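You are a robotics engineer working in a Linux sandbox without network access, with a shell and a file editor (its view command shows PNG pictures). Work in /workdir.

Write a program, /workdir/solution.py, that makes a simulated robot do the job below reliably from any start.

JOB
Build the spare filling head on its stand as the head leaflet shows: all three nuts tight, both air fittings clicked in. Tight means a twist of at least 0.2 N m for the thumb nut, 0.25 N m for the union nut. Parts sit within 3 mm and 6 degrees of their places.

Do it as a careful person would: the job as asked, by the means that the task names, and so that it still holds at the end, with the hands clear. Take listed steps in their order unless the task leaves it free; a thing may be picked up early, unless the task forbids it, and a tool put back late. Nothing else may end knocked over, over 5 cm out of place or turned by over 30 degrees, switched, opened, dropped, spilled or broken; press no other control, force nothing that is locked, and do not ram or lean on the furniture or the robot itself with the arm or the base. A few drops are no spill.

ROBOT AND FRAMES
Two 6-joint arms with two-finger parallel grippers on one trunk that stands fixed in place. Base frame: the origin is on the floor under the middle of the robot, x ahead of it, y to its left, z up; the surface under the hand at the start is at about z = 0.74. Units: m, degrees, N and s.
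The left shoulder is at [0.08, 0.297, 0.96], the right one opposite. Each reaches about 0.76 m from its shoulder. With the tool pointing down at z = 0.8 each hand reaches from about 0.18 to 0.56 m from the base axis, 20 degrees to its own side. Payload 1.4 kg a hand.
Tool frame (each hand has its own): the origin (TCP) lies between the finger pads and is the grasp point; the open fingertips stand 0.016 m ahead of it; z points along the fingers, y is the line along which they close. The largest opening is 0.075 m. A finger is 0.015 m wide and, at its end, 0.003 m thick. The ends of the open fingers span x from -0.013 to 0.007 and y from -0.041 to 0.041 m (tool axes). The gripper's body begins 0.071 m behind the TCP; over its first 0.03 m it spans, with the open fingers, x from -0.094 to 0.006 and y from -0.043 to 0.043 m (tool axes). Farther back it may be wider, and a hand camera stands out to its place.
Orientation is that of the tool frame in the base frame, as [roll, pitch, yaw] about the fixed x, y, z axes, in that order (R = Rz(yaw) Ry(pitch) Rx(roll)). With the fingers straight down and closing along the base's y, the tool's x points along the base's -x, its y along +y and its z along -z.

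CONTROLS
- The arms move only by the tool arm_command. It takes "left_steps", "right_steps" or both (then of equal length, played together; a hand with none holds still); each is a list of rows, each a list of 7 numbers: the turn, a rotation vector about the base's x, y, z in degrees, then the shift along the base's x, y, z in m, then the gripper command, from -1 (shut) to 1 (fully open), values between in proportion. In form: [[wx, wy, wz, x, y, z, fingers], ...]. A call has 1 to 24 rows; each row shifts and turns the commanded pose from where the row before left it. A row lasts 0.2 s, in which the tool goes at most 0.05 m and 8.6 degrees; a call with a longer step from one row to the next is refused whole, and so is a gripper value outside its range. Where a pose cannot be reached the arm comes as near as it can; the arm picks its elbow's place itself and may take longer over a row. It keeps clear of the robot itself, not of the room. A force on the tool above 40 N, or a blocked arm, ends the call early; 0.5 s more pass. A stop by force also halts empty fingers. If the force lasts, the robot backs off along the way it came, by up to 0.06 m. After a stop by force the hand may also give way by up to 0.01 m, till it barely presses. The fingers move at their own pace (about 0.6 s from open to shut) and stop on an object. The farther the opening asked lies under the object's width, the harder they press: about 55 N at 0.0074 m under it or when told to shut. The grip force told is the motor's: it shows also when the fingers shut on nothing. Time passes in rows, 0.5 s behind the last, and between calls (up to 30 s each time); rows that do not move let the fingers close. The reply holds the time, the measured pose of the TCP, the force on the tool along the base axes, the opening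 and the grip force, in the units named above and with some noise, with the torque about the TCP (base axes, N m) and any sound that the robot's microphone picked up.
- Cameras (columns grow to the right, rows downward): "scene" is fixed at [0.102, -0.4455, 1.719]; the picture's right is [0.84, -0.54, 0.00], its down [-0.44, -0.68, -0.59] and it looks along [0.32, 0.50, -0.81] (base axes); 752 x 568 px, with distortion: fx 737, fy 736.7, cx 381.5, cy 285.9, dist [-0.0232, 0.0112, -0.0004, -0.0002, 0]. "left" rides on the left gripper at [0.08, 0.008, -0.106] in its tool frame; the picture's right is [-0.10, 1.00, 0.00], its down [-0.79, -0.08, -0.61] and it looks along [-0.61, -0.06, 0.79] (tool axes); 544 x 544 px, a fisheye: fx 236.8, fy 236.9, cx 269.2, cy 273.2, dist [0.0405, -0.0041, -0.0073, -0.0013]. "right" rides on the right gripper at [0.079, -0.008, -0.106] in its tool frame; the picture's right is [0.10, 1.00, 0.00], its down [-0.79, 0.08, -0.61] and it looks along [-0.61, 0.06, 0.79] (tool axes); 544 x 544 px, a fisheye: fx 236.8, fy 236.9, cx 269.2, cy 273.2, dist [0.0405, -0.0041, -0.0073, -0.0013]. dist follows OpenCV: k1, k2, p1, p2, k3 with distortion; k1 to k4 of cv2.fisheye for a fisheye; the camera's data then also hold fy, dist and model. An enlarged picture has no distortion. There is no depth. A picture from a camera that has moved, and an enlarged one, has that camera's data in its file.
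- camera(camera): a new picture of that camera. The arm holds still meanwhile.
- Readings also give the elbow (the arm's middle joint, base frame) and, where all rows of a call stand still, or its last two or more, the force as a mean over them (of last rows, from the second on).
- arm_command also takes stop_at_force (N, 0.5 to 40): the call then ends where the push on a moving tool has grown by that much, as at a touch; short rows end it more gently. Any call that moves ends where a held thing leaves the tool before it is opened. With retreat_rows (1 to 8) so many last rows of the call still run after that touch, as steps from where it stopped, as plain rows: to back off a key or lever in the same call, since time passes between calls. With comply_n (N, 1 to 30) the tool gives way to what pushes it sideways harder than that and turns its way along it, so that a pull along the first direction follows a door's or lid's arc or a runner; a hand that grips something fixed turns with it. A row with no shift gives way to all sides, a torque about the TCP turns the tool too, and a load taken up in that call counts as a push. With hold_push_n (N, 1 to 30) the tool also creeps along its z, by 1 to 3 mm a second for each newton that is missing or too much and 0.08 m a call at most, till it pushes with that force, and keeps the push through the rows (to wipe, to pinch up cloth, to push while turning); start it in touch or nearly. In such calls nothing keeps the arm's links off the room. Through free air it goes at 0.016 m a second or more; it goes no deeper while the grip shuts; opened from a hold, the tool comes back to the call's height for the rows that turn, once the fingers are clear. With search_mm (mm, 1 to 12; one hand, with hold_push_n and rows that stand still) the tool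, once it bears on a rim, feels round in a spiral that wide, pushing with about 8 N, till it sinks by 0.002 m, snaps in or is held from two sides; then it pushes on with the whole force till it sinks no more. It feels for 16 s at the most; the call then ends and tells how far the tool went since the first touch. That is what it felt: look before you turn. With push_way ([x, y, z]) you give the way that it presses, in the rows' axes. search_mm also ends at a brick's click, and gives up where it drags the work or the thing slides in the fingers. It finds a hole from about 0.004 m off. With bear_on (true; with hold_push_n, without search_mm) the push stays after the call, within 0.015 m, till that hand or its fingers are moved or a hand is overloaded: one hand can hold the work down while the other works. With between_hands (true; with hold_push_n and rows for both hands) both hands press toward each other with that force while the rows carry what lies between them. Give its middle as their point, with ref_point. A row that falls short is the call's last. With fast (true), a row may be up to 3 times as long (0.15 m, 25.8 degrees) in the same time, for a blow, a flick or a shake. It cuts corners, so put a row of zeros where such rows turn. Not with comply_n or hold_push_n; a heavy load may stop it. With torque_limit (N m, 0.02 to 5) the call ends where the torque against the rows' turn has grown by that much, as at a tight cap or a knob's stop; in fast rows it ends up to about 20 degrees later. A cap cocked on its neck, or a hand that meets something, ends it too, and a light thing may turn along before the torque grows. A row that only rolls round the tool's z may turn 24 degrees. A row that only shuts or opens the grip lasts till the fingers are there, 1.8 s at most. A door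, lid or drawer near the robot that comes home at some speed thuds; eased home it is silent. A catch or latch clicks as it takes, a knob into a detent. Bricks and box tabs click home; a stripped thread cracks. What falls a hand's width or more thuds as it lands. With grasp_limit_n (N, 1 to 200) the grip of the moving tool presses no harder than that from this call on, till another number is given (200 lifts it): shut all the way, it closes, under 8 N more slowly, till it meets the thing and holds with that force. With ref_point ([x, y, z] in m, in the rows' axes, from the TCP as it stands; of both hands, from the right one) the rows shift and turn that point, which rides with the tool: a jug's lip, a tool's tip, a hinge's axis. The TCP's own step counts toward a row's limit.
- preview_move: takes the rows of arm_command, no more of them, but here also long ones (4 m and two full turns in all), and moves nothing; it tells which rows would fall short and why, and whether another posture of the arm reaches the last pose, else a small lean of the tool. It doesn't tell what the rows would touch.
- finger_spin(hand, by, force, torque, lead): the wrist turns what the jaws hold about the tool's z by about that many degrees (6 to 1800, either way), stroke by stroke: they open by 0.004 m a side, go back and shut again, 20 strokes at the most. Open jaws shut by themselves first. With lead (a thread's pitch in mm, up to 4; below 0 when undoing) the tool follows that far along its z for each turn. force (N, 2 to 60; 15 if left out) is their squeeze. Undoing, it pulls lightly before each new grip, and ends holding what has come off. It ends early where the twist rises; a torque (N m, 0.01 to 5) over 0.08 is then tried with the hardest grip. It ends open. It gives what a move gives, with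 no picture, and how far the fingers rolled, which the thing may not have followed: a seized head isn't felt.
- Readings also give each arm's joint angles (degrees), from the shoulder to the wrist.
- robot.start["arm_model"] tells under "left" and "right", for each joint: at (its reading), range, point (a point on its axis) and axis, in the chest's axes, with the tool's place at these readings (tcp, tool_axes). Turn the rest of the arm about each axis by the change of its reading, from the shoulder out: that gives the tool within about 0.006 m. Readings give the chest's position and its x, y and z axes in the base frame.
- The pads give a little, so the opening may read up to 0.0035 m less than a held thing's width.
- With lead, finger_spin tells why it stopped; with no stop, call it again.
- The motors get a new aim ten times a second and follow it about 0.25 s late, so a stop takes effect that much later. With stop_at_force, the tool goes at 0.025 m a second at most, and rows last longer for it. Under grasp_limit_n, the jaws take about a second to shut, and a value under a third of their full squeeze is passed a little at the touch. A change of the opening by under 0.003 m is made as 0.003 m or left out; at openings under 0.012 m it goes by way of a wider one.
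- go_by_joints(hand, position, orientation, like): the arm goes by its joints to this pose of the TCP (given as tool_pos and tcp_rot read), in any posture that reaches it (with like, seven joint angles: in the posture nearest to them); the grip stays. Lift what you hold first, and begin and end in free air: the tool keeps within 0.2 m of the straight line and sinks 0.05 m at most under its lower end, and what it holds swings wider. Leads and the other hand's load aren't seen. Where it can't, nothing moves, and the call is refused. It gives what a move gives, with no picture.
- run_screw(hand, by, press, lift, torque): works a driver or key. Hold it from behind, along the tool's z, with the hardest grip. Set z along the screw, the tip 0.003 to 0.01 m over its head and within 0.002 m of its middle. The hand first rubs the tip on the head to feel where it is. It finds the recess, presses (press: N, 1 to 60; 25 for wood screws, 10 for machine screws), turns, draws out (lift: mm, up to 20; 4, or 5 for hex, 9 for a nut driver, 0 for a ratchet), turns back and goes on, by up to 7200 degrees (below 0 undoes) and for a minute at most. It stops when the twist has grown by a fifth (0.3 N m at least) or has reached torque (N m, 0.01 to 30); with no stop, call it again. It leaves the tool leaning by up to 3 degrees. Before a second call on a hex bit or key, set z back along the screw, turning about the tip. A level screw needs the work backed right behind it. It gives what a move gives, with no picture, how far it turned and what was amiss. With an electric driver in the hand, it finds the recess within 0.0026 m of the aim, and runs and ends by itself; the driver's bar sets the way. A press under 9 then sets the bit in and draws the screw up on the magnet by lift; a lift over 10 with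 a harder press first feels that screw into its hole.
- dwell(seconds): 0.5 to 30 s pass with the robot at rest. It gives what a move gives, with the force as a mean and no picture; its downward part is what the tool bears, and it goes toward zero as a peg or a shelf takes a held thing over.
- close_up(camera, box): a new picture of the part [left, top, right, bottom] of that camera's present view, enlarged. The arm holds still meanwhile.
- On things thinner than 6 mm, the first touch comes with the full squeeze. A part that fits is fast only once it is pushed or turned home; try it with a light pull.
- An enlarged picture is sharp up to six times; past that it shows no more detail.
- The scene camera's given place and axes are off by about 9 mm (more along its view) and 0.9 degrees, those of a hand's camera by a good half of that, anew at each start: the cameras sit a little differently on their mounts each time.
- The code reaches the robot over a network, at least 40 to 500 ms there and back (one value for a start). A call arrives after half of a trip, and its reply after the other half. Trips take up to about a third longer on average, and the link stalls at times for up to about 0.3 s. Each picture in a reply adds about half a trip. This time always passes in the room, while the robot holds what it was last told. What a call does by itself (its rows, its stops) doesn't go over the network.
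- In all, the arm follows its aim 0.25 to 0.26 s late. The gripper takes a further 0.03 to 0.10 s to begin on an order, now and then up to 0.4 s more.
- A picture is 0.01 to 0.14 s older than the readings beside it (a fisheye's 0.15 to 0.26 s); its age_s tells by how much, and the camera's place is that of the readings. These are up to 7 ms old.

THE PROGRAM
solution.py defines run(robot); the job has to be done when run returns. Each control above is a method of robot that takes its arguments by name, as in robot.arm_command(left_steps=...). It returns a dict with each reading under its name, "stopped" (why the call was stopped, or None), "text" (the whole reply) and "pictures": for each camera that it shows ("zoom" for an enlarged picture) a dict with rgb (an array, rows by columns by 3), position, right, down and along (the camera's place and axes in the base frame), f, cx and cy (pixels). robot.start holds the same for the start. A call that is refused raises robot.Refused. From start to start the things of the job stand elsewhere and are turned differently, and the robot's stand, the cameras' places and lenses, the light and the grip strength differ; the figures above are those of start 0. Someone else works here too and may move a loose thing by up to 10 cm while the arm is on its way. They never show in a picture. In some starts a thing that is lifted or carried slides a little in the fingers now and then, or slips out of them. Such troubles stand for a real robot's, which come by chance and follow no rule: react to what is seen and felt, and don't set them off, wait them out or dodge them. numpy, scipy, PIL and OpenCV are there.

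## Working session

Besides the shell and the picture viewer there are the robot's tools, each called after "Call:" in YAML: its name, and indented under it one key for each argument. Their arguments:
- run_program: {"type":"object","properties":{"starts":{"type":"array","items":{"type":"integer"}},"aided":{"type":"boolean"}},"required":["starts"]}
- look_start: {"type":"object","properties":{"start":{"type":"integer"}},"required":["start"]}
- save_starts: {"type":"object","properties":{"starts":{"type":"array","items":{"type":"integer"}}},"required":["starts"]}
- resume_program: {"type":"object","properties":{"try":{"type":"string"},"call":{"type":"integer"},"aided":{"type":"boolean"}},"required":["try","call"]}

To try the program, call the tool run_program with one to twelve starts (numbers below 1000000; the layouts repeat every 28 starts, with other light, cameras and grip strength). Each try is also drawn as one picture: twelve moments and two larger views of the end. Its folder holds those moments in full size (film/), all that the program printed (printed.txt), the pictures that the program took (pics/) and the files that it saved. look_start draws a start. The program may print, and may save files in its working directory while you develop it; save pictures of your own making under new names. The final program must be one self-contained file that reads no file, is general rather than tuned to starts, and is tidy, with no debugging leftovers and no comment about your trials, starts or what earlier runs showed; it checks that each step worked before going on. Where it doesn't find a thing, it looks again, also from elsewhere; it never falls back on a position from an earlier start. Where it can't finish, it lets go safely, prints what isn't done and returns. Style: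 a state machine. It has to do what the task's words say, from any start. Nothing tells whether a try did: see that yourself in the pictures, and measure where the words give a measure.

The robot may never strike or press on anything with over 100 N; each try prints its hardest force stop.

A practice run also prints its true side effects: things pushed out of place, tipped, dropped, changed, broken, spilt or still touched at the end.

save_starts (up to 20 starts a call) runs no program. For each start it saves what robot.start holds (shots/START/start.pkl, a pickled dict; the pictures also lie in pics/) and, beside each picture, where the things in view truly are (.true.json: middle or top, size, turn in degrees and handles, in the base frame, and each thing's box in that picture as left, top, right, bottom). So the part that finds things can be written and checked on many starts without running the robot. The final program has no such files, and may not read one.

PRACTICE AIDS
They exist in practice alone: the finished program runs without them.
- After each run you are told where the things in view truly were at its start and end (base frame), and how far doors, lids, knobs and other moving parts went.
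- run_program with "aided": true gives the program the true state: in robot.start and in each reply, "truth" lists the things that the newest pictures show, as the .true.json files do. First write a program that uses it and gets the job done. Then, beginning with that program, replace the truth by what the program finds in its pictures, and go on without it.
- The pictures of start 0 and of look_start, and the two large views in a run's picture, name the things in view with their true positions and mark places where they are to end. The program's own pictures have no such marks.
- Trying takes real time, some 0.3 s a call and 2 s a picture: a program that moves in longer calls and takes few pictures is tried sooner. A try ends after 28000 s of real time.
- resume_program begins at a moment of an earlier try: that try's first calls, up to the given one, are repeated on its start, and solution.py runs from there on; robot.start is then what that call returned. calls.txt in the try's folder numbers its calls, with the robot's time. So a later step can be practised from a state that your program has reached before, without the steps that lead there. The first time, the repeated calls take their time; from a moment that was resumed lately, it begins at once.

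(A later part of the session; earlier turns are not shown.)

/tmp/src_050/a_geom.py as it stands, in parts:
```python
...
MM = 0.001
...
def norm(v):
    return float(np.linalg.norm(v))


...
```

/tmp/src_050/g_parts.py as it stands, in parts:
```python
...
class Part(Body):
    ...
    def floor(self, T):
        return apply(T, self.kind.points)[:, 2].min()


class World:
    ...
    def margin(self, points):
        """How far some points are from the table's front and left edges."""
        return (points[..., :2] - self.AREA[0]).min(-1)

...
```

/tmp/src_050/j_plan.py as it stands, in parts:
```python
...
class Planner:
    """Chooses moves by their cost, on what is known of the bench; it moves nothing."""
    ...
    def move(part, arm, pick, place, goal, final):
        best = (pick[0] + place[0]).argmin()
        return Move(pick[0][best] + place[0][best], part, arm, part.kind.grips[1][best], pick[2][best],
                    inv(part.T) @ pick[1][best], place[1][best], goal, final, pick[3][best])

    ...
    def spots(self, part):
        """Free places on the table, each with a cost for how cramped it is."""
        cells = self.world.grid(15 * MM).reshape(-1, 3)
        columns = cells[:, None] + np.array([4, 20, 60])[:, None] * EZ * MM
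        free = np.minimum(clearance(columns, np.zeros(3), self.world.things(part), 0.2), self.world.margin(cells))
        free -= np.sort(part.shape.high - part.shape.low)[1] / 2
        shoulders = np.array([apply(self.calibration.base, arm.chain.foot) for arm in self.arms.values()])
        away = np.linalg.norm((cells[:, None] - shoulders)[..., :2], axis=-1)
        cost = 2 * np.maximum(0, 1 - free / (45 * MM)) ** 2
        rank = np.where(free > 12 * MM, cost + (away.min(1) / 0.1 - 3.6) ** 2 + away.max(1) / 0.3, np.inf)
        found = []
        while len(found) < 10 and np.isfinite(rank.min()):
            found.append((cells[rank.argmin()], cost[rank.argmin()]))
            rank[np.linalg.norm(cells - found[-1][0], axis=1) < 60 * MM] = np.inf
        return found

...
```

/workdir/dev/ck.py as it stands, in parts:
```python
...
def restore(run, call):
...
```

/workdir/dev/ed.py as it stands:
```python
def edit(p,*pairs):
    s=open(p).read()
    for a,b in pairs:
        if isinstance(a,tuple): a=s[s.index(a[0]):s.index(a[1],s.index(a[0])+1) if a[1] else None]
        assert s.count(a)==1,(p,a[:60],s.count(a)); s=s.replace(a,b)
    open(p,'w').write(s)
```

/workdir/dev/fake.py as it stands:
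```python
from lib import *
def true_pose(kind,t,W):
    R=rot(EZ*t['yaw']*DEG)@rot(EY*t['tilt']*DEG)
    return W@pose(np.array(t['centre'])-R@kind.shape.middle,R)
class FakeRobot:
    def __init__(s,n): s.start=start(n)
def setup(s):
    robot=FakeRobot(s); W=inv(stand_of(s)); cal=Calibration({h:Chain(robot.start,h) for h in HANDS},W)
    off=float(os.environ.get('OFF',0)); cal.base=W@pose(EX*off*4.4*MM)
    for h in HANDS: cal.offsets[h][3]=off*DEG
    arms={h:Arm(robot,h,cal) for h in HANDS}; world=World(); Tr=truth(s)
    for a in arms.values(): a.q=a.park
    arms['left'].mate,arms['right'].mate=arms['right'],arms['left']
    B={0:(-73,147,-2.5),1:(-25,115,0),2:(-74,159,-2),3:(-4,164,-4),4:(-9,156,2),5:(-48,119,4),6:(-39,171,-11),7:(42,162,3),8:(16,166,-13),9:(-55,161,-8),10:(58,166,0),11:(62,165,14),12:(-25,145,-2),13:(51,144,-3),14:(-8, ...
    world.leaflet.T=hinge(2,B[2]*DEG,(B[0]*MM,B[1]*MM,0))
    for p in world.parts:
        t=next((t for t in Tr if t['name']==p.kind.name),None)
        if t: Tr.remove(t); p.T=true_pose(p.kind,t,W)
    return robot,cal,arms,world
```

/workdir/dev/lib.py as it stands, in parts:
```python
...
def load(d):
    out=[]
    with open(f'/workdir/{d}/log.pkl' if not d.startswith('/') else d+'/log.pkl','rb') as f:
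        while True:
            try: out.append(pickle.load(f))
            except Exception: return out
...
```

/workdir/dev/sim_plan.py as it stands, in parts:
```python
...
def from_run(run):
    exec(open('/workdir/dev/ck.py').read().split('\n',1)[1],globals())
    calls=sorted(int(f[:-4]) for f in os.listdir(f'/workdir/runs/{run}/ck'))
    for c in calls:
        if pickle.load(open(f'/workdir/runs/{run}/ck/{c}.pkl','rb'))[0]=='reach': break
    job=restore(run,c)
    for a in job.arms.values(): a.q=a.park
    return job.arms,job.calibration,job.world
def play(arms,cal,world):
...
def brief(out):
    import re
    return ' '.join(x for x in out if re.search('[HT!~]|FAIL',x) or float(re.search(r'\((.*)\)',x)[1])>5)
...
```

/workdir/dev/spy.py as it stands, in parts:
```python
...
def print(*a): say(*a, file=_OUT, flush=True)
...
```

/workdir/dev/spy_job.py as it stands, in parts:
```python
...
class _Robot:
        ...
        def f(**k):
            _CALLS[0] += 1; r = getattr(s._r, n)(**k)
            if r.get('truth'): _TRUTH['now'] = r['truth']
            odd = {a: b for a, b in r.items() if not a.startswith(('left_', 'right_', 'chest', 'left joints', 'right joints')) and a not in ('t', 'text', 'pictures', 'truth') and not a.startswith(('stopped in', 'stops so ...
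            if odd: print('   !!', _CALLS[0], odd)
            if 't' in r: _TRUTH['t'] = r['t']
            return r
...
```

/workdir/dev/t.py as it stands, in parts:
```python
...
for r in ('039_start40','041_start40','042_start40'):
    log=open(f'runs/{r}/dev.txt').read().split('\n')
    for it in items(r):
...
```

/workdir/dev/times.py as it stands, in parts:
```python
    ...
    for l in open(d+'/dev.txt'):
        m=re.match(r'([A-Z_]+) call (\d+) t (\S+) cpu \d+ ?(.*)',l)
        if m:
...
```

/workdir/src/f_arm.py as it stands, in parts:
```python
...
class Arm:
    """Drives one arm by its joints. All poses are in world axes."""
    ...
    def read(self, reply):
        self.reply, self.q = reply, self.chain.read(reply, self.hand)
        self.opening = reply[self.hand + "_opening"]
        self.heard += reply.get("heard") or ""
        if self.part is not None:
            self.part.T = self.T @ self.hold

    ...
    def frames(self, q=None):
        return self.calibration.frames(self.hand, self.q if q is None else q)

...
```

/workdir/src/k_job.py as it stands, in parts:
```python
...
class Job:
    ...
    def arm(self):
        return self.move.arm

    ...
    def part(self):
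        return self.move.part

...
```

```bash
cd /workdir; . dev/f.sh; f 051_start120 270 320 260; cat src/g_parts.py
```

```text
RELEASE call 271 t 361.5 cpu 54
   fingers [0.05] 51.8 0.0
REACH call 274 t 365.5 cpu 58 blue air fitting left stage [286. -90.   8.] cost 6.7 tilt 39
  eye_on #18 True sup 0.70 0.87/304 [-0.52  2.09 -2.71] [ 0.13  0.66 -0.38] 
GRASP call 280 t 379.3 cpu 59
   settle left True [ 0.01  0.43 -0.84] -> [ 0.01  0.43 -0.84] [ 0.42  0.03 -0.11] 0.0s
  eye_on #19 True sup 0.78 0.84/257 [-1.08 -0.82 -1.07] [-0.01 -0.05 -0.27] 
   settle left True [-1.07 -0.37 -1.92] -> [ 0.11 -0.03 -1.36] [ 0.13 -0.06 -0.13] 6.2s
   fingers [  0 200] 13.9 58.8
CARRY call 290 t 393.1 cpu 59
SET_DOWN call 294 t 403.9 cpu 59
  eye_on #20 True sup 0.67 0.87/222 [4.39 1.56 0.5 ] [-3.94  7.67 -1.3 ] 
   !! 296 {'stopped': 'stopped in row 21 (left hand): the arm was blocked; the commanded pose is now the measured one'}
SET_DOWN: the left arm stopped in row 21 (left hand): the arm was blocked; the commanded pose is now the measured one
RECOVER call 298 t 411.1 cpu 60
CARRY call 298 t 411.1 cpu 60
SET_DOWN call 300 t 416.3 cpu 60
  eye_on #21 True sup 0.75 0.87/216 [-0.17  0.11  0.19] [0.6  1.27 0.17] 
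   press [1.5] [] F [-1.2, 0.1, 5.8] off [ 252.25  -89.   -161.  ] [-45.26  78.2   -0.  ] 
RELEASE call 302 t 419.2 cpu 60
   fingers [0.03] 26.0 0.0
REACH call 305 t 423.2 cpu 63 drip dish right final cost 1.2 tilt 35
  eye_on #22 True sup 0.60 0.97/216 [ 2.61  0.79 -1.14] [ 0.02 -0.36 -0.37] 
GRASP call 313 t 445.4 cpu 64
   settle right True [-0.59  0.31 -1.37] -> [-0.71 -0.89 -0.79] [-0.47 -0.27  0.06] 1.0s
  eye_on blind
   settle right True [-0.71 -0.89 -0.79] -> [0.53 0.76 0.1 ] [ 0.   -0.49 -0.44] 1.0s
   fingers [  0 200] 1.9 59.1
CARRY call 319 t 455.3 cpu 64


# --------------------------------------------------------------------------
# The job: what goes where, in the leaflet's order
# --------------------------------------------------------------------------

class Kind:
    """A kind of part. Lengths are given in mm, angles in degrees, weight and squeeze in N.

    seat:    the height of its foot once it is fitted
    pinches: where the fingertips go: a point, the turn of the hand, the width and a cost
    gates:   heights over the seat at which it enters a close fit
    rests:   the tilts at which it can lie; rolls: its turns about its axis then, if they look different
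    folds:   how many turns about its axis look alike (0: all)
    drop:    how far over the seat the fingers have to let go
    nose:    the height on the part that has to meet the first gate
    thread:  a nut's length of thread and its pitch; torque: what counts as tight
    click:   whether it snaps in
    hoop:    for a ring that is carried by its wall, the same ring taken by its outside
    coil:    a spring's wire; squashed: a soft part's shape between the fingers
    trials:  turns about its axis that a match has to try, since it would not find them by itself
    """
    TILTS = np.array([*range(-130, 141, 10), 35, 45, 55, 160]) * DEG

    def __init__(self, name, shape, weight, seat, pinches, gates, rests, folds=0, squeeze=FULL_SQUEEZE, drop=0,
                 nose=0, thread=(0, 0), torque=0, click=False, hoop=None, coil=None, squashed=None, rolls=(0, 90),
                 trials=(0,)):
        self.name, self.shape, self.weight, self.folds, self.squeeze = name, shape, weight, folds, squeeze
        self.seat, self.gates, self.drop, self.click = seat * MM, np.array(gates) * MM, drop * MM, click
        (self.thread, self.pitch), self.torque, self.hoop = np.array(thread) * MM, torque, hoop
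        self.nose, self.coil, self.squashed, self.trials = nose * MM, coil, squashed, hinge(2, np.array(trials) * DEG)
        self.turn = min(1.5 * DEG, 0.6 * MM / shape.radius * (1 if folds else 2))
        self.pinches = [(np.array(point) * MM, turn * DEG, width * MM, cost) for point, turn, width, cost in pinches]
        self.turns = hinge(2, np.linspace(0, 2 * math.pi, folds or 24, endpoint=False))
        self.points = shape.creases(max(4 * MM, shape.radius / 6))[:, :3]
        self.rests = [self.resting(rot(EY * tilt * DEG) @ rot(EZ * roll * DEG)) for tilt in rests
                      for roll in (rolls if folds and tilt % 180 else (0,))]

    def resting(self, rotation):
        """The pose with this rotation on the table, its middle over the origin."""
        middle = rotation @ self.shape.middle
        return pose((-middle[0], -middle[1], -(self.points @ rotation[2]).min()), rotation)

    def grips(self):
        """Poses of the tool in the part's axes, with the width held and a cost."""
        found = []
        for (point, turn, width, cost), tilt in itertools.product(self.pinches, self.TILTS):
            rise = (6 * abs(math.sin(tilt)) + 4.5 * max(math.cos(tilt), 0)) * MM
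            T = pose(point + EZ * rise, leaning(turn, tilt)) @ pose(-PAD + EZ * 2 * MM * (width > 35 * MM and tilt > 1))
            fingers = both_fingers(width + 6 * MM)
            if self.hoop or self.shape.distance(apply(T, np.vstack([fingers, HAND_BALLS])[:, :3])).min() > 1.5 * MM:
                found.append((T, width, cost))
        return [np.array(column) for column in zip(*found)]

    def apart(self, poses, T):
        """How far the part's ends lie from where they are at pose T, for each of some poses."""
        ends = self.shape.corners[[0, -1]] * (1 if self.folds else EZ)
        return np.linalg.norm(apply_each(poses, ends) - apply(T, ends), axis=2).max(1)

    def nearest(self, goal, T):
        """Of the poses that look like the goal, the one nearest to T."""
        if not self.folds:
            return pose(goal[:3, 3], rot(swing(T[:3, 2], goal[:3, 2])) @ T[:3, :3])
        return max(goal @ self.turns, key=lambda option: option[:3, 0] @ T[:3, 0])


def around(height, width, turns=(0,), at=(0, 0), cost=0):
    return [((*at, height), turn, width, cost) for turn in turns]


def fitting_pinches(width):
    return around(16, width) + around(10, width + 1.4, cost=2) + around(23.5, width, cost=2)


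DISH_PINCHES = [pinch for aside in (0, -1, 1)
                for turns, at in (((90, 270), (39.1, 13 * aside)), ((0, 180), (26 * aside, 26.1)))
                for pinch in around(8 + 3 * abs(aside), 1.8, turns, at, 3 * abs(aside))] + around(6, 54, cost=5)
PLATE_PINCHES = around(1, 31, (90, 270), (-4, 0)) + around(1, 60, (0, 180), (-4, 0))
BODY_PINCHES = around(66, 49, range(0, 180, 15)) + around(30, 49, range(0, 180, 15), cost=2)
GRIPPER_PINCHES = [pinch for height, cost in ((67, 0), (42, 2)) for width, turn in ((31.8, 90), (27.8, 0))
                   for pinch in around(height, width, [turn], cost=cost)]
BUFFERS = Kind("buffer", BUFFER, 0.05, 78, around(2.5, 22), [36], [0, 90], squeeze=11, squashed=SQUASHED_BUFFER)
THUMB_NUTS = Kind("thumb nut", THUMB_NUT, 0.55, 100, around(8.5, 26), [14], [0, 54, 90, 180],
                  thread=(7, 1.25), torque=0.2)
HOOP = Kind("valve gasket", GASKET, 0.03, 124, around(-3, 48.8), [12], [0], drop=4.5)

# Each step: the kind of part, its place along the stand, and the part that guides it.
STEPS = [
    (BUFFERS, -POST_X, None),
    (BUFFERS, POST_X, None),
    (Kind("drip dish", DISH, 0.2, 8, DISH_PINCHES, [5], [0, 90, 180], folds=2), VALVE_X, None),
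    (Kind("carrier plate", PLATE, 3.2, 90, PLATE_PINCHES, [24], [0], folds=1), 0, None),
    (THUMB_NUTS, -POST_X, None),
    (THUMB_NUTS, POST_X, None),
    (Kind("valve body", VALVE_BODY, 3.5, 45.3, BODY_PINCHES, [54.5, 6.7], [0, 90, 180],
          folds=2, rolls=(60, 90, 120), trials=(0, -9, 9)), VALVE_X, PLATE),
    (Kind("nozzle liner", LINER, 1.1, 33, around(92, 41) + around(55, 41, cost=2), [74.5], [0, 58, 70, 82, 90, 180],
          drop=2, nose=16), VALVE_X, VALVE_BODY),
    (Kind("valve stem", STEM, 1.0, 54.5, around(86, 10) + around(14, 17.4, cost=2), [25], [0, 83],
          nose=30), VALVE_X, LINER),
    (Kind("valve gasket", GASKET, 0.03, 124, around(1.3, 3.4, (0, 180), (0, 22.7)), [12], [0],
          drop=10.7, hoop=HOOP), VALVE_X, LINER),
    (Kind("valve spring", SPRING, 0.05, 114.1, around(19, 25) + around(22, 25, cost=1.5), [22], [0, 90],
          drop=4, coil=SPRING_WIRE, trials=range(0, 360, 45)), VALVE_X, LINER),
    (Kind("air cylinder", CYLINDER, 1.5, 129, around(33, 40), [7], [0, 97, 180]), VALVE_X, LINER),
    (Kind("union nut", UNION_NUT, 2.0, 113.6, around(18, 58.5), [33.4], [0, 90, 180],
          nose=30, thread=(4.5, 1.5), torque=0.25), VALVE_X, CYLINDER),
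    (Kind("photo eye", PHOTO_EYE, 0.2, 80, around(30, 14.7), [20], [0, 93]), EYE_X, PLATE),
    (Kind("cap gripper", CAP_GRIPPER, 1.4, 41.7, GRIPPER_PINCHES, [58.3, 36.3], [0, 85, 180],
          folds=2), WINDOW_X, PLATE),
    (Kind("black air fitting", BLACK_FITTING, 0.05, 112.8, fitting_pinches(12.6), [9], [91, 0, 180],
          click=True), WINDOW_X, CAP_GRIPPER),
    (Kind("blue air fitting", BLUE_FITTING, 0.05, 168.3, fitting_pinches(14.6), [9], [91, 0, 180],
          click=True), VALVE_X, CYLINDER),
]


class Part(Body):
    """A part of the job, to be fitted into its host. Its pose T is None while its place is unknown."""

    def __init__(self, kind, x, host):
        super().__init__(kind.shape, None)
        self.kind, self.host, self.drawn = kind, host, pose((x * MM, 0, kind.seat))
        self.seated, self.firm, self.done = False, not (kind.thread or kind.click), False
        self.handled = self.missed = 0

    @property
    def seat(self):
        """Its place as drawn, shifted by the play that its host has taken up."""
        if self.host is None or not self.host.seated:
            return self.drawn
        mouth = np.append(self.drawn[:2, 3], self.host.kind.seat + self.host.shape.high[2])
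        play = apply(self.host.T @ inv(self.host.kind.nearest(self.host.drawn, self.host.T)), mouth) - mouth
        return shifted(self.drawn, np.clip(play, -1.5 * MM, 1.5 * MM) * [1, 1, 0])

    @property
    def entered(self):
        """Tells if it is in its seat, or on its way into it."""
        shift, turn = gap(self.kind.nearest(self.seat, self.T), self.T)
        inside = norm(shift[:2]) < 7 * MM and -8 * MM < shift[2] < self.kind.gates[0] + 3 * MM
        return self.cocked or (inside and norm(turn) < 20 * DEG)

    @property
    def height(self):
        """How far it is over its seat."""
        return self.T[2, 3] - self.seat[2, 3]

    @property
    def over_seat(self):
        return norm(gap(self.seat, self.T)[0][:2]) < 17 * MM and self.height > -15 * MM

    @property
    def cocked(self):
        """Tells if it is a ring that hangs askew on its host."""
        return self.kind.hoop and self.over_seat and self.height < 15 * MM

    @property
    def snags(self):
        """Poses in which it may hang on the way into its seat."""
        if self.kind.hoop:
            return [pose(self.seat[:3, 3] + (EZ * 7 + 1.5 * downhill) * MM, rot(np.cross(EZ, downhill) * 18 * DEG))
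                    for downhill in map(heading, np.arange(0, 360, 45) * DEG)]
        return [shifted(self.seat, EZ * gate) for gate in self.kind.gates]

    def sight(self, views, bodies, spread, held=False):
        """The best match of the part near its supposed pose."""
        coil, others = self.kind.coil, [body for body in bodies if body is not self]
        guesses = [Body(coil or (held and self.kind.squashed) or self.shape, T) for T in self.T @ self.kind.trials]
        if coil:
            spread = np.vstack([spread, twists(turns=[self.T[:3, 2] * 12 * DEG])])
        fits = [Sighting(views, guess, others).fit(spread, 2 if coil else 5) for guess in guesses]
        return max(fits, key=lambda seen: seen.credit + 0.02 * (seen is fits[0]))

    def adopt(self, seen):
        """Takes the pose of a sighting if that is sure, and tells if it is."""
        sure = seen.credit > (0.46 if self.kind.click else 0.39)
        if sure:
            self.T = self.kind.nearest(seen.T, self.T)
        return sure

    def floor(self, T):
        return apply(T, self.kind.points)[:, 2].min()


class World:
    """All that is known to be on and around the bench."""
    AREA = np.array([[-428, -270], [550, 320]]) * MM

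    def __init__(self):
        self.table, self.stand = Body(TABLE, pose()), Body(STAND, pose())
        self.posts = [Body(POST, pose(EX * x * MM)) for x in (-POST_X, POST_X)]
        self.holder, self.rest = Body(HOLDER, pose((-0.26, -0.05, 0))), Body(REST, pose((0.29, -0.16, 0)))
        self.bench = [self.stand, *self.posts, self.holder, self.rest, self.table]
        self.surroundings, self.leaflet = Body(SURROUNDINGS, pose()), Body(LEAFLET, pose(EY * 0.1))
        self.parts = []
        for kind, x, host in STEPS:
            self.parts.append(Part(kind, x, next((part for part in self.parts if part.shape is host), None)))

    def due(self):
        """The part whose turn it is, or None."""
        return next((part for part in self.parts if not part.done), None)

    def fixed(self, but=None):
        return self.bench + [part for part in self.parts if part.seated and part is not but]

    def loose(self):
        return [part for part in self.parts if part.T is not None and not part.seated]

    def bodies(self, *but):
        return [*self.bench, self.leaflet] + [part for part in self.parts if part.T is not None and part not in but]

    def things(self, *but):
        """All that is on the table."""
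        return [body for body in self.bodies(*but) if body is not self.table]

    def before(self, part):
        """The bench as it will be when it is this part's turn, without the loose parts."""
        return [*self.bench, self.leaflet] + [Body(p.shape, p.drawn) for p in self.parts[:self.parts.index(part)]]

    def margin(self, points):
        """How far some points are from the table's front and left edges."""
        return (points[..., :2] - self.AREA[0]).min(-1)

    def grid(self, step):
        xs, ys = (np.arange(low + step / 2, high, step) for low, high in self.AREA.T)
        return np.stack([*np.meshgrid(xs, ys), np.zeros((len(ys), len(xs)))], -1)
```

View /workdir/runs/051_start100/film.png

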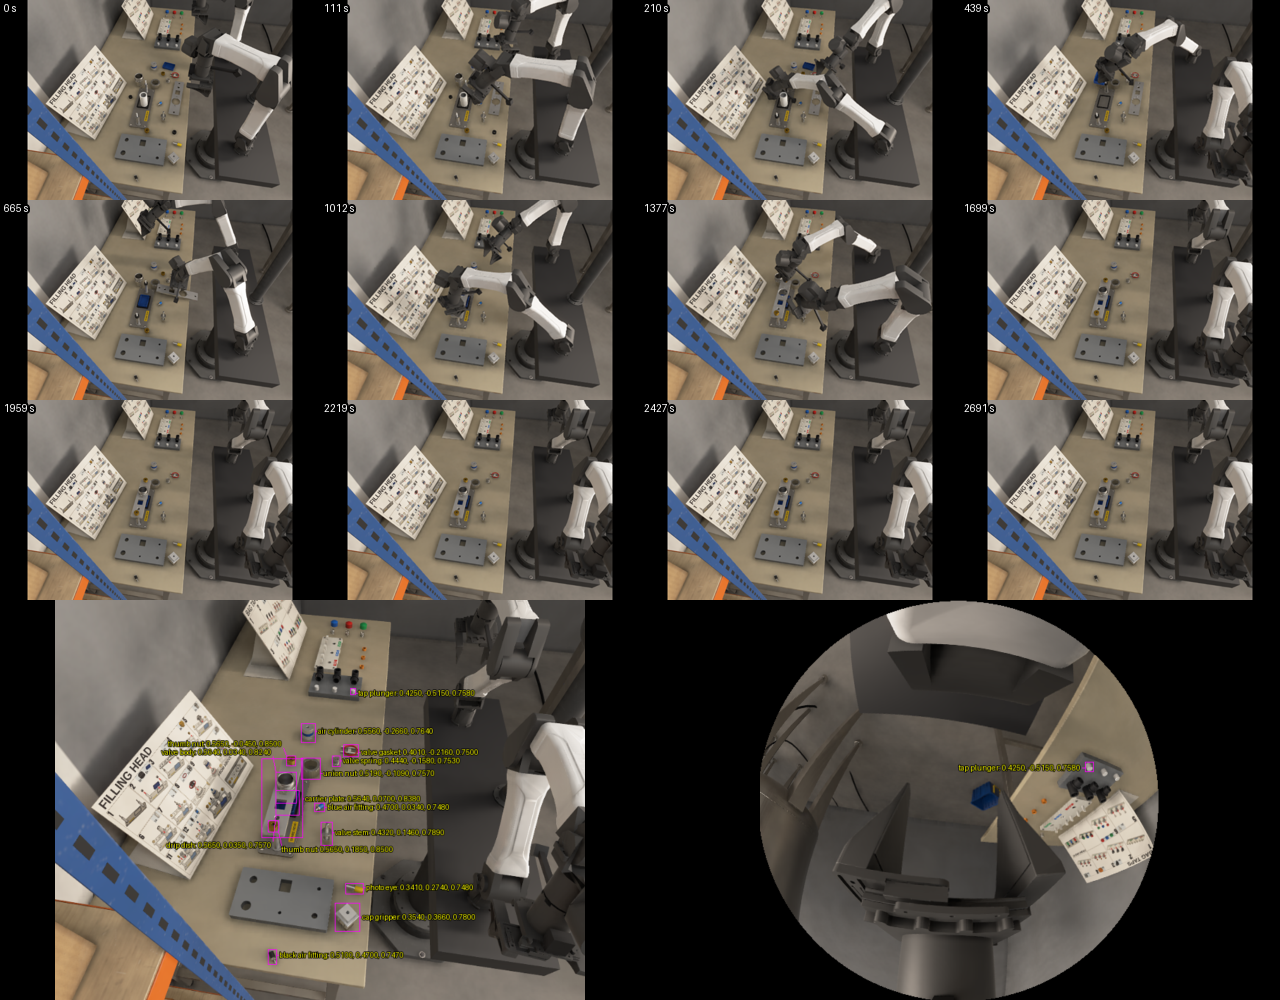

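```bash
cd /workdir; cat dev/ck.py; cat dev/spy.py | head -80; cat dev/sim_plan.py; cat dev/par.sh
```

```text
exec(open('/workdir/dev/lib.py').read())
def items(r):
    with open(f'/workdir/runs/{r}/log.pkl','rb') as f:
        while True:
            try: yield pickle.load(f)
            except Exception: return
class _R: pass
def restore(run, call):
    name, d, tr = pickle.load(open(f'/workdir/runs/{run}/ck/{call}.pkl', 'rb')); robot=_R()
    robot.start = pickle.load(open(f'/workdir/runs/{run}/start.pkl', 'rb')); job = Job(robot); P = job.world.parts
    vars(job).update(d['job']); vars(job.calibration).update(d['cal']); job.eyes.mounts, job.eyes.scene = d['eyes']; job.world.leaflet.T = d['leaflet']
    for p, v in zip(P, d['parts']): vars(p).update(v)
    for h, (v, i) in d['arms'].items(): vars(job.arms[h]).update(v); job.arms[h].part = None if i is None else P[i]
    if d['move']: job.move = Move(**{**d['move'], 'part': P[d['move']['part']], 'arm': job.arms[d['move']['arm']]})
    job.truth=tr
    return job


# ---- dev instrumentation ----
import pickle, time, os, traceback
np.set_printoptions(precision=2, suppress=True, linewidth=220)
cv2.setNumThreads(1)
LOG = open('log.pkl', 'wb')
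def dump(*item):
    pickle.dump(item, LOG); LOG.flush()
_OUT = open('dev.txt', 'w'); say = print
def print(*a): say(*a, file=_OUT, flush=True)
def slim(reply): return {k: v for k, v in reply.items() if k not in ('truth', 'pictures')}
def spy(cls, name):
    def deco(f):
        orig = getattr(cls, name)
        setattr(cls, name, lambda self, *a, **k: f(orig, self, *a, **k))
    return deco
@spy(Arm, 'send')
def _(orig, self, aims, **k):
    import sys
    q0, aim0 = self.q, self.aim
    try: return orig(self, aims, **k)
    finally: dump('send', sys._getframe(2).f_code.co_name, self.hand, q0, aim0, np.array(aims), self.q, slim(self.reply), self.part and self.part.kind.name, k)
@spy(Arm, 'glide')
def _(orig, self, postures, *a, **k):
    q0 = self.q; d = self.drag.copy()
    orig(self, postures, *a, **k); dump('glide', self.hand, q0, np.array(postures), self.q, d, a, k, self.part and self.part.kind.name)
@spy(Arm, 'nudge')
def _(orig, self, step):
    q0 = self.q; d = self.kick.copy()
    orig(self, step); dump('nudge', self.hand, q0, step, self.q, d, self.part and self.part.kind.name)
@spy(Arm, 'settle')
def _(orig, self, goal, point, *a, **k):
    t0 = self.reply['t']; e0 = apply(goal, point) - apply(self.T, point)
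    ok = orig(self, goal, point, *a, **k)
    print('   settle', self.hand, ok, e0 / MM, '->', (apply(goal, point) - apply(self.T, point)) / MM, gap(self.T, goal)[1] / DEG, '%.1fs' % (self.reply['t'] - t0)); return ok
def pack(v): return dict(png=cv2.imencode('.png', v.rgb)[1], lens=vars(v.lens), told=v.told, T=v.T, camera=v.camera)
from fake import *
def from_run(run):
    exec(open('/workdir/dev/ck.py').read().split('\n',1)[1],globals())
    calls=sorted(int(f[:-4]) for f in os.listdir(f'/workdir/runs/{run}/ck'))
    for c in calls:
        if pickle.load(open(f'/workdir/runs/{run}/ck/{c}.pkl','rb'))[0]=='reach': break
    job=restore(run,c)
    for a in job.arms.values(): a.q=a.park
    return job.arms,job.calibration,job.world
def play(arms,cal,world):
    P=Planner(arms,cal,world); out=[]
    def do(m):
        a=m.arm; p=m.part; a.opening=a.grip=m.opening; T=p.T@m.grip
        h=P.headroom(a,T,m.opening,world.bodies(p)); q=a.solve(shifted(T,EZ*h)); r1=P.route(a,q); a.q=a.solve(T); a.carry(p); a.q=q; a.opening=a.grip=m.width
        if abs(m.grip[2,1])>0.8: a.q=a.solve(T); P.aside(m); a.q=q
        q=a.solve(shifted(m.place,EZ*(P.entry(p)-p.kind.drop if m.final else HOVER))); r2=P.route(a,q); a.q=q; a.carry(None); p.T=m.goal; p.seated=p.done=m.final; p.handled+=1
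        r3=P.route(a,a.park); a.q=a.park
        out.append('%s%s:%s%.0f/%.0f(%.1f)%s'%('' if m.final else '~',p.kind.name.split()[-1],a.hand[0],np.degrees(np.arccos(-T[2,2].clip(-1,1))),np.degrees(np.arccos(-m.place[2,2].clip(-1,1))),m.cost,''.join('!%d'%i for i,r in enumerate((r1,r2,r3)) if r is None)+('H%.0f'%(h/MM))*int(h>HOVER+MM)+'T'*int(m.tight)))
    for p in world.parts:
        if p.done: continue
        for k in range(12 if p.T is not None else 0):
            m=None
            for o in world.loose() if p.kind is not BUFFERS else ():
                if m is None and o is not p and not o.handled and P.in_the_way(o):
                    m=P.dare(P.stage,o)
                    if m is None and 'CANT'+o.kind.name.split()[-1] not in out: out.append('CANT'+o.kind.name.split()[-1])
            m=m or P.dare(P.advance,p)
            if m is None: break
            do(m)
            if m.final: break
        if not p.seated: out.append('FAIL'+p.kind.name.split()[-1]+'' if p.T is None else 'FAIL%s%s'%(p.kind.name.split()[-1],str((p.middle/MM).round()).replace(' ','_'))); p.T=p.drawn; p.seated=p.done=True
    return out
def brief(out):
    import re
    return ' '.join(x for x in out if re.search('[HT!~]|FAIL',x) or float(re.search(r'\((.*)\)',x)[1])>5)
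if __name__=='__main__':
    for s in sys.argv[1:]:
        t0=time.time(); out=play(*from_run(s)); print(s,brief(out),'%.0fs'%(time.time()-t0),flush=True)
#!/bin/bash
# usage: par.sh script args...  (splits args over two processes)
export OMP_NUM_THREADS=1 OPENBLAS_NUM_THREADS=1
s=$1; shift; a=(); b=(); i=0; for x in "$@"; do if ((i++%2)); then b+=($x); else a+=($x); fi; done
python $s ${a[@]} > /tmp/pa.txt 2>&1 & python $s ${b[@]} > /tmp/pb.txt 2>&1; wait; cat /tmp/pa.txt /tmp/pb.txt
```

```bash
cd /workdir; cat > /tmp/slips.py <<'E'
exec(open('/workdir/dev/ck.py').read())
import glob,re
for d in sorted(glob.glob('/workdir/runs/0[45]*_start*')):
    run=os.path.basename(d)
    if int(run[:3])<44 or not os.path.exists(d+'/dev.txt'): continue
    txt=open(d+'/dev.txt').read()
    if 'left the tool' not in txt: continue
    calls=sorted(int(f[:-4]) for f in os.listdir(d+'/ck'))
    names={c:None for c in calls}
    cur=None
    for line in txt.splitlines():
        m=re.match(r'([A-Z_]+) call (\d+)',line)
        if m: cur=(m[1],int(m[2]))
        if line.startswith('   !!') and 'left the tool' in line:
            try:
                c=cur[1]; nxt=[k for k in calls if k>c]
                j0=restore(run,c); j1=restore(run,nxt[0])
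                p=j1.move.part; i=j1.world.parts.index(p)
                at=p.middle; fl=p.floor(p.T)
                # where found later
                end=None
                for k in nxt[1:4]:
                    j=restore(run,k)
                    if j.world.parts[i].T is not None and j.move is not None and j.move.part is j.world.parts[i] or pickle.load(open(f'{d}/ck/{k}.pkl','rb'))[0] in('choose','reach','seek'):
                        q=j.world.parts[i]; end=None if q.T is None else q.middle; break
                print(run,cur,p.kind.name,'final' if j1.move.final else 'stage','from',(j0.move.origin[:3,3]/MM).round() if j0.move.origin is not None else (j0.move.part.middle/MM).round(),'at',(at/MM).round(),'floor %.0f'%(fl/MM),'margin %.0f'%(j1.world.margin(at)/MM),'->',None if end is None else ((end/MM).round(), round(norm((end-at)[:2])/MM)), 'thud' in line)
            except Exception as e: print(run,cur,'ERR',repr(e))
E
python /tmp/slips.py 2>&1 | cut -c1-220
```

```text
044_start22 ('CARRY', 492) buffer stage from [135.  33.  20.] at [140. -42.  99.] floor 87 margin 228 -> (array([153.,  27.,  11.]), 70) False
044_start22 ('CARRY', 647) drip dish final from [357. 177.  -1.] at [35.  2. 33.] floor 24 margin 272 -> (array([35.,  2., 33.]), 0) False
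044_start22 ('GRASP', 1315) air cylinder final from [313.  67.  22.] at [314.  71.  52.] floor 28 margin 341 -> (array([299.,  62.,  24.]), 18) False
044_start22 ('GRASP', 1586) cap gripper final from [-374. -201.   40.] at [-375. -198.   68.] floor 28 margin 53 -> (array([-374., -200.,   40.]), 2) False
044_start22 ('GRASP', 1916) blue air fitting stage from [  74. -201.   11.] at [  73. -203.   36.] floor 28 margin 67 -> (array([  73., -214.,    8.]), 12) False
044_start24 ('GRASP', 194) valve stem stage from [-391.  -47.   47.] at [-392.  -45.   79.] floor 30 margin 36 -> (array([-391.,  -48.,   49.]), 2) False
044_start24 ('CARRY', 309) thumb nut stage from [-93. -86.   1.] at [ -75. -126.   36.] floor 26 margin 144 -> (array([ 361., -110.,   10.]), 436) False
045_start56 ('GRASP', 310) carrier plate final from [  31. -202.    9.] at [  37. -193.   43.] floor 32 margin 77 -> (array([  31., -201.,    8.]), 10) False
045_start56 ('INSERT', 1334) blue air fitting final from [ 129. -137.    8.] at [ 37.  -4. 191.] floor 175 margin 266 -> (array([ 37.,  -4., 191.]), 0) True
046_start61 ('CARRY', 1247) blue air fitting stage from [-311.  114.    5.] at [  -0. -202.  117.] floor 109 margin 68 -> None True
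046_start62 ('CARRY', 1186) blue air fitting final from [-45. -96.   8.] at [ -39. -101.  123.] floor 114 margin 169 -> (array([  -9., -117.,    8.]), 34) True
046_start63 ('CARRY', 236) black air fitting stage from [-83.  20.  15.] at [239. -67.  35.] floor 28 margin 203 -> (array([213., -84.,   7.]), 31) False
046_start63 ('GRASP', 800) valve stem final from [-357. -177.   50.] at [-357. -174.   80.] floor 31 margin 71 -> (array([-357., -173.,   49.]), 1) False
046_start64 ('CARRY', 721) valve body final from [302.  34.  -1.] at [300.  52. 198.] floor 158 margin 322 -> (array([345., -75.,  27.]), 134) False
046_start67 ('CARRY', 1291) black air fitting final from [  63. -213.    8.] at [  42. -172.   66.] floor 58 margin 98 -> (array([  -6., -147.,    7.]), 54) False
047_start68 ('CARRY', 625) valve body final from [191.  49.  -2.] at [199.  61. 120.] floor 79 margin 331 -> None False
047_start68 ('CARRY', 1499) air cylinder final from [-5. 87. -0.] at [  4.  70. 153.] floor 128 margin 340 -> (array([112., 121.,  23.]), 120) False
047_start70 ('GRASP', 1091) cap gripper final from [ 422. -155.   40.] at [ 424. -148.   74.] floor 34 margin 122 -> (array([ 360., -196.,   17.]), 80) False
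047_start72 ('GRASP', 873) nozzle liner final from [-376. -187.   52.] at [-377. -181.   84.] floor 33 margin 51 -> (array([-373., -186.,   51.]), 7) False
048_start76 ('CLICK', 1247) black air fitting final from [-330.  125.    0.] at [-33.  -9. 117.] floor 101 margin 261 -> (array([-33.,  -8., 117.]), 1) False
048_start77 ('SCREW', 1168) union nut final from [ 34.  -0. 135.] at [ 35.  -1. 131.] floor 114 margin 269 -> (array([ 35.,  -1., 131.]), 0) False
048_start78 ('CARRY', 311) carrier plate stage from [  32. -163.    3.] at [  41. -187.   47.] floor 32 margin 83 -> (array([  30., -175.,    8.]), 16) False
048_start82 ('CARRY', 1290) cap gripper final from [-377.  -14.   -2.] at [-294.   16.  139.] floor 98 margin 134 -> None True
049_start104 ('CARRY', 677) valve body final from [ 399. -159.   -1.] at [308. -57. 131.] floor 91 margin 213 -> (array([ 399., -168.,   28.]), 143) False
049_start104 ('GRASP', 1071) air cylinder final from [352.  29.  23.] at [352.  35.  57.] floor 32 margin 305 -> (array([360.,  21.,  24.]), 16) False
049_start84 ('GRASP', 651) nozzle liner final from [-380.   14.   51.] at [-380.   19.   84.] floor 32 margin 48 -> (array([-379.,   15.,   51.]), 4) False
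049_start84 ('CARRY', 941) union nut final from [466. 100.  -1.] at [410. 120. 110.] floor 93 margin 390 -> (array([484.,  75.,  17.]), 86) False
050_start113 ('CARRY', 1378) black air fitting stage from [-280.  115.    5.] at [ 165. -171.   36.] floor 29 margin 99 -> (array([  97., -204.,    7.]), 75) True
050_start115 ('GRASP', 1034) union nut final from [185. -15.  17.] at [178.  -6.  53.] floor 35 margin 264 -> (array([184., -14.,  17.]), 10) False
050_start97 ('CARRY', 397) thumb nut final from [386. -94.   3.] at [242.   0. 105.] floor 95 margin 270 -> (array([276.,  23.,  10.]), 41) False
051_start100 ('CARRY', 201) nozzle liner stage from [  7. -10.   8.] at [ -87. -197.   93.] floor 41 margin 73 -> None True
051_start102 ('CARRY', 1151) cap gripper final from [-97. -72.   0.] at [-96. -66. 191.] floor 150 margin 204 -> (array([-167., -127.,   23.]), 93) True
051_start105 ('GRASP', 440) thumb nut final from [345. -94.  11.] at [345. -90.  40.] floor 30 margin 180 -> (array([415., -98.,  10.]), 70) False
051_start98 ('GRASP', 1286) black air fitting final from [212. -50.   4.] at [211. -52.  28.] floor 21 margin 218 -> (array([207., -51.,   7.]), 5) False
051_start98 ('GRASP', 1428) black air fitting final from [278. -17.   4.] at [275. -22.  30.] floor 23 margin 248 -> (array([296., -20.,   7.]), 21) False
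```

```bash
cd /workdir; cp -r src /tmp/src_051; cat dev/lib.py | head -30; cat dev/fake.py | head -20; cat > dev/sim_edge.py <<'E'
from fake import *
exec(open('/workdir/dev/sim_plan.py').read().split("if __name__")[0].split('\n',1)[1])
_stage=[]
_route=Planner.route
def route(self,arm,goal):
    way=_route(self,arm,goal)
    if way is not None and arm.part is not None:
        w=np.array([arm.q,*way]); pts=arm.frames(np.linspace(w[:-1],w[1:],5))[-1][...,:3,3]
        peril=np.exp(-self.world.margin(pts)/(0.03+0.5*pts[...,2])).mean(0)
        L=(abs(np.diff(w,axis=0))/Arm.STRIDE).max(1)
        _stage.append((arm.part.kind.name,L@peril,L.sum(),self.world.margin(pts[-1,-1])))
    return way
Planner.route=route
for s in sys.argv[1:]:
    _stage.clear(); t0=time.time(); out=play(*from_run(s))
    st=[x for x in out if x.startswith('~')]
    ends=[round(x[3]/MM) for x,o in zip(_stage,[o for o in out if not o.startswith(('CANT','FAIL'))]) if o.startswith('~')]
    print(s,'peril %.1f len %.0f'%(sum(x[1] for x in _stage),sum(x[2] for x in _stage)),'margins',ends,brief(out),'%.0fs'%(time.time()-t0),flush=True)
E
R="051_start100 051_start120 051_start98 051_start99 051_start101 051_start102 051_start103 051_start105 046_start61 048_start82 050_start113 050_start115 050_start97 049_start104 047_start68 047_start70"; echo $R > /tmp/R; cd dev; time ./par.sh sim_edge.py $R > /tmp/before.txt; cut -c1-260 /tmp/before.txt
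```

```text
import sys,pickle,glob,json,time,os
sys.path[:0]=['/workdir/dev']
for _f in sorted(glob.glob('/workdir/src/*.py')): exec(compile(open(_f).read(),_f,'exec'))
from plot import panel,grid
np.set_printoptions(precision=2,suppress=True,linewidth=220)
def start(s): return pickle.load(open(f'/workdir/shots/{s}/start.pkl','rb'))
def truth(s):
    seen={}
    for c in ('scene','left','right'):
        for t in json.load(open(f'/workdir/shots/{s%28}/pics/000_{c}.true.json'))['things']: seen[(t['name'],tuple(t['centre']))]=t
    return list(seen.values())
def overlay(view,bodies,scale=1,crop=None,others=None,spacing=4,size=None):
    im=view.rgb; o=np.zeros(2)
    if crop is not None:
        px=view.pixels(apply(crop.T,crop.shape.corners)); c=(px.min(0)+px.max(0))/2; r=int((px.max(0)-px.min(0)).max()/2*1.05+4)
        o=np.rint(c-r); im=cv2.warpAffine(im,np.float32([[1,0,-o[0]],[0,1,-o[1]]]),(2*r,2*r))
    if size: scale=size/im.shape[1]
    im=cv2.resize(im,None,fx=scale,fy=scale,interpolation=cv2.INTER_CUBIC)
    for k,b in enumerate(bodies):
        s=view.edges(b,bodies if others is None else others,spacing)
        if not len(s): continue
        for p in (view.draw(b.T,s)[1]-o+0.5)*scale-0.5:
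            x,y=np.rint(p).astype(int)
            if 0<=x<im.shape[1] and 0<=y<im.shape[0]: im[y,x]=[(0,255,0),(255,0,255),(0,255,255),(255,60,0)][k%4]
    return im
__import__('pathlib').Path('/workdir/dev/p.png').unlink(missing_ok=True)
def silhouette(view,bodies,im=None,step=2):
    im=(255*(view.rgb/255)**0.7).astype(np.uint8) if im is None else im
    h,w=view.rgb.shape[:2]; px=np.stack(np.meshgrid(np.arange(0,w,step),np.arange(0,h,step)),-1)
    which=cast(bodies,view.eye,view.rays(px.reshape(-1,2)))[2].reshape(px.shape[:2])
from lib import *
def true_pose(kind,t,W):
    R=rot(EZ*t['yaw']*DEG)@rot(EY*t['tilt']*DEG)
    return W@pose(np.array(t['centre'])-R@kind.shape.middle,R)
class FakeRobot:
    def __init__(s,n): s.start=start(n)
def setup(s):
    robot=FakeRobot(s); W=inv(stand_of(s)); cal=Calibration({h:Chain(robot.start,h) for h in HANDS},W)
    off=float(os.environ.get('OFF',0)); cal.base=W@pose(EX*off*4.4*MM)
    for h in HANDS: cal.offsets[h][3]=off*DEG
    arms={h:Arm(robot,h,cal) for h in HANDS}; world=World(); Tr=truth(s)
    for a in arms.values(): a.q=a.park
    arms['left'].mate,arms['right'].mate=arms['right'],arms['left']
    B={0:(-73,147,-2.5),1:(-25,115,0),2:(-74,159,-2),3:(-4,164,-4),4:(-9,156,2),5:(-48,119,4),6:(-39,171,-11),7:(42,162,3),8:(16,166,-13),9:(-55,161,-8),10:(58,166,0),11:(62,165,14),12:(-25,145,-2),13:(51,144,-3),14:(-8,143,9),15:(-1,142,-2),16:(-35,173,-8),17:(-9,157,-9),18:(79,123,-3),19:(-26,144,8)}[s]
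    world.leaflet.T=hinge(2,B[2]*DEG,(B[0]*MM,B[1]*MM,0))
    for p in world.parts:
        t=next((t for t in Tr if t['name']==p.kind.name),None)
        if t: Tr.remove(t); p.T=true_pose(p.kind,t,W)
    return robot,cal,arms,world
051_start100 peril 50.7 len 248 margins [63, 71, 46] buffer:l45/45(2.4)H52 ~liner:l30/30(0.7) ~plate:r10/10(2.7) ~eye:l3/3(2.6) 62s
051_start98 peril 37.6 len 282 margins [121, 150, 210] ~gripper:r40/40(0.8) ~buffer:r45/45(6.7)T ~fitting:r41/41(13.4)T 61s
051_start101 peril 35.7 len 235 margins [156, 199, 67] ~buffer:l10/10(1.7) ~nut:r20/20(0.4) ~fitting:l29/29(4.9) 59s
051_start103 peril 46.4 len 247 margins [46, 36, 110, 127] ~fitting:l31/31(5.5)T ~fitting:l39/39(9.8)T ~nut:r20/20(0.1) ~gripper:l30/30(1.3) 43s
046_start61 peril 58.7 len 306 margins [171, 105, 65, 46] ~fitting:l19/19(9.7) ~dish:r55/55(10.7) ~nut:r20/20(0.1) ~fitting:l31/31(7.3) 43s
050_start113 peril 44.6 len 259 margins [126, 230, 93] ~nut:l20/20(0.2) ~fitting:l49/49(6.5)H88 ~fitting:l11/11(3.8) 52s
050_start97 peril 49.5 len 247 margins [50, 37, 48] ~spring:l30/30(0.7) ~fitting:l1/1(2.9) ~fitting:l9/9(13.5)T fitting:l11/80(5.5) 57s
047_start68 peril 37.4 len 241 margins [115, 134, 124] ~fitting:l19/19(5.0)T plate:l50/50(7.6)H40T ~liner:l8/0(2.6) ~fitting:l1/1(4.2) 70s
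051_start120 peril 42.6 len 273 margins [125, 171, 152, 140] ~liner:l20/20(0.3) ~fitting:l39/39(8.1) plate:l45/45(3.5)H40 ~nut:r40/40(0.5) ~fitting:l49/49(9.0)T fitting:l11/80(3.8)H40 44s
051_start99 peril 45.3 len 276 margins [153, 91, 43, 70] ~liner:l16/55(1.7) ~gripper:r40/40(1.2) ~fitting:l1/1(9.0)T nut:l50/50(4.4)T ~fitting:l19/19(3.0) 38s
051_start102 peril 34.4 len 246 margins [199, 89, 52] ~nut:r20/20(0.6) ~liner:l52/20(2.2) ~fitting:l19/19(5.2)H40 81s
051_start105 peril 36.1 len 256 margins [153, 94, 158] ~liner:l30/30(0.6) ~fitting:l1/1(4.8) ~fitting:l29/29(8.0)T 37s
048_start82 peril 39.7 len 251 margins [123, 287, 64, 107] ~nut:l30/30(0.2) ~body:r30/30(0.5) ~fitting:r51/40(4.6) ~fitting:l1/1(9.1) 47s
050_start115 peril 25.3 len 206 margins [131, 156] ~fitting:l9/9(4.3) ~fitting:l39/39(3.7) 82s
049_start104 peril 63.6 len 314 margins [140, 79, 84, 159, 158, 115] ~nut:l24/30(2.3)T ~liner:l20/20(0.4) ~plate:l10/10(2.7) ~stem:l47/47(3.6) eye:l3/90(5.3) ~fitting:l29/29(4.3) ~fitting:l9/9(3.0) 51s
047_start70 peril 39.3 len 278 margins [106, 224, 209] ~gripper:r40/40(0.8) ~buffer:r50/50(7.6)H40T ~fitting:r41/41(13.5)H40T 62s
real	7m28.143s
user	13m57.262s
sys	0m44.886s
```

```bash
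cd /workdir; python - <<'E'
exec(open('/workdir/dev/ed.py').read())
edit('src/j_plan.py',
('''"""Free places on the table, each with a cost for how cramped it is."""''','''"""Free places on the table, each with a cost for how cramped it is and how near to an edge."""'''),
('''        cost = 2 * np.maximum(0, 1 - free / (45 * MM)) ** 2
''','''        cost = 2 * np.maximum(0, 1 - free / (45 * MM)) ** 2 + 8 * np.exp(-self.world.margin(cells) / (65 * MM))
'''))
E
cd dev; time ./par.sh sim_edge.py $(cat /tmp/R) > /tmp/after.txt; cut -c1-260 /tmp/after.txt
```

```text
051_start100 peril 49.9 len 285 margins [210, 127, 133] buffer:l45/45(2.4)H52 ~liner:r40/40(1.3) ~plate:r30/30(6.6) ~eye:l23/23(4.3) 88s
051_start98 peril 34.1 len 265 margins [270, 240, 240] ~gripper:r40/40(1.1) ~buffer:r45/45(6.9)T ~fitting:r41/41(14.3)T 72s
051_start101 peril 34.7 len 225 margins [171, 319, 172] ~buffer:l10/10(2.3) ~nut:r20/20(0.4) ~fitting:l29/29(6.8) 72s
051_start103 peril 41.1 len 255 margins [174, 127, 153, 153] ~fitting:l31/31(7.5)T ~fitting:l39/39(12.1)T ~nut:r35/35(0.9) ~gripper:l30/30(2.1) fitting:l51/40(3.6)T 55s
046_start61 peril 48.4 len 287 margins [156, 195, 184] ~fitting:l19/19(10.4) ~dish:r55/55(12.1) ~nut:r20/20(0.7) fitting:l31/60(7.0) 47s
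050_start113 peril 40.0 len 256 margins [230, 215, 183] ~nut:l20/20(0.5) ~fitting:l49/49(6.7)H88 ~fitting:l11/11(4.6) 56s
050_start97 peril 38.6 len 232 margins [183, 182, 153] ~spring:l30/30(1.2) ~fitting:l21/21(4.4) ~fitting:l9/9(15.3)T fitting:l51/40(4.1)T 60s
047_start68 peril 40.1 len 248 margins [171, 104, 175] ~fitting:l19/19(6.3)T plate:l50/50(7.6)H40T ~liner:l8/0(2.8) ~fitting:l9/9(4.9) 74s
051_start120 peril 38.1 len 251 margins [155, 186, 215] ~liner:l20/20(1.0) ~fitting:l39/39(6.9) plate:l45/45(3.5)H40 ~fitting:l49/49(9.9)T 56s
051_start99 peril 36.1 len 277 margins [226, 241, 186, 159] ~liner:l16/55(2.1) ~gripper:r40/40(1.4) ~fitting:l19/19(9.1)T ~fitting:l19/19(4.0) 49s
051_start102 peril 29.4 len 248 margins [229, 258, 171] ~nut:r20/20(0.8) ~liner:r62/30(5.4) ~fitting:l19/19(5.8)H40 94s
051_start105 peril 33.7 len 247 margins [153, 154, 173] ~liner:l30/30(1.3) ~fitting:l1/1(6.1) ~fitting:l29/29(8.6)T 46s
048_start82 peril 35.0 len 244 margins [153, 302, 166, 152] ~nut:l30/30(0.9) ~body:r30/30(0.5) ~fitting:r31/31(7.0) ~fitting:l1/1(10.9) 54s
050_start115 peril 24.9 len 216 margins [175, 216] ~fitting:l9/9(5.1) ~fitting:l39/39(3.8) 92s
049_start104 peril 68.3 len 348 margins [183, 241, 187, 144, 173, 159] ~nut:l24/30(2.8)T ~liner:r35/35(0.9) ~plate:r20/20(3.3) ~stem:l47/47(4.8) eye:l3/90(5.3) ~fitting:l29/29(4.9) ~fitting:l19/19(4.0) 56s
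047_start70 peril 35.6 len 264 margins [270, 239, 239] ~gripper:r40/40(1.1) ~buffer:r50/50(7.7)H40T ~fitting:r41/41(14.4)H40T 64s
real	8m45.325s
user	16m15.798s
sys	0m51.188s
```

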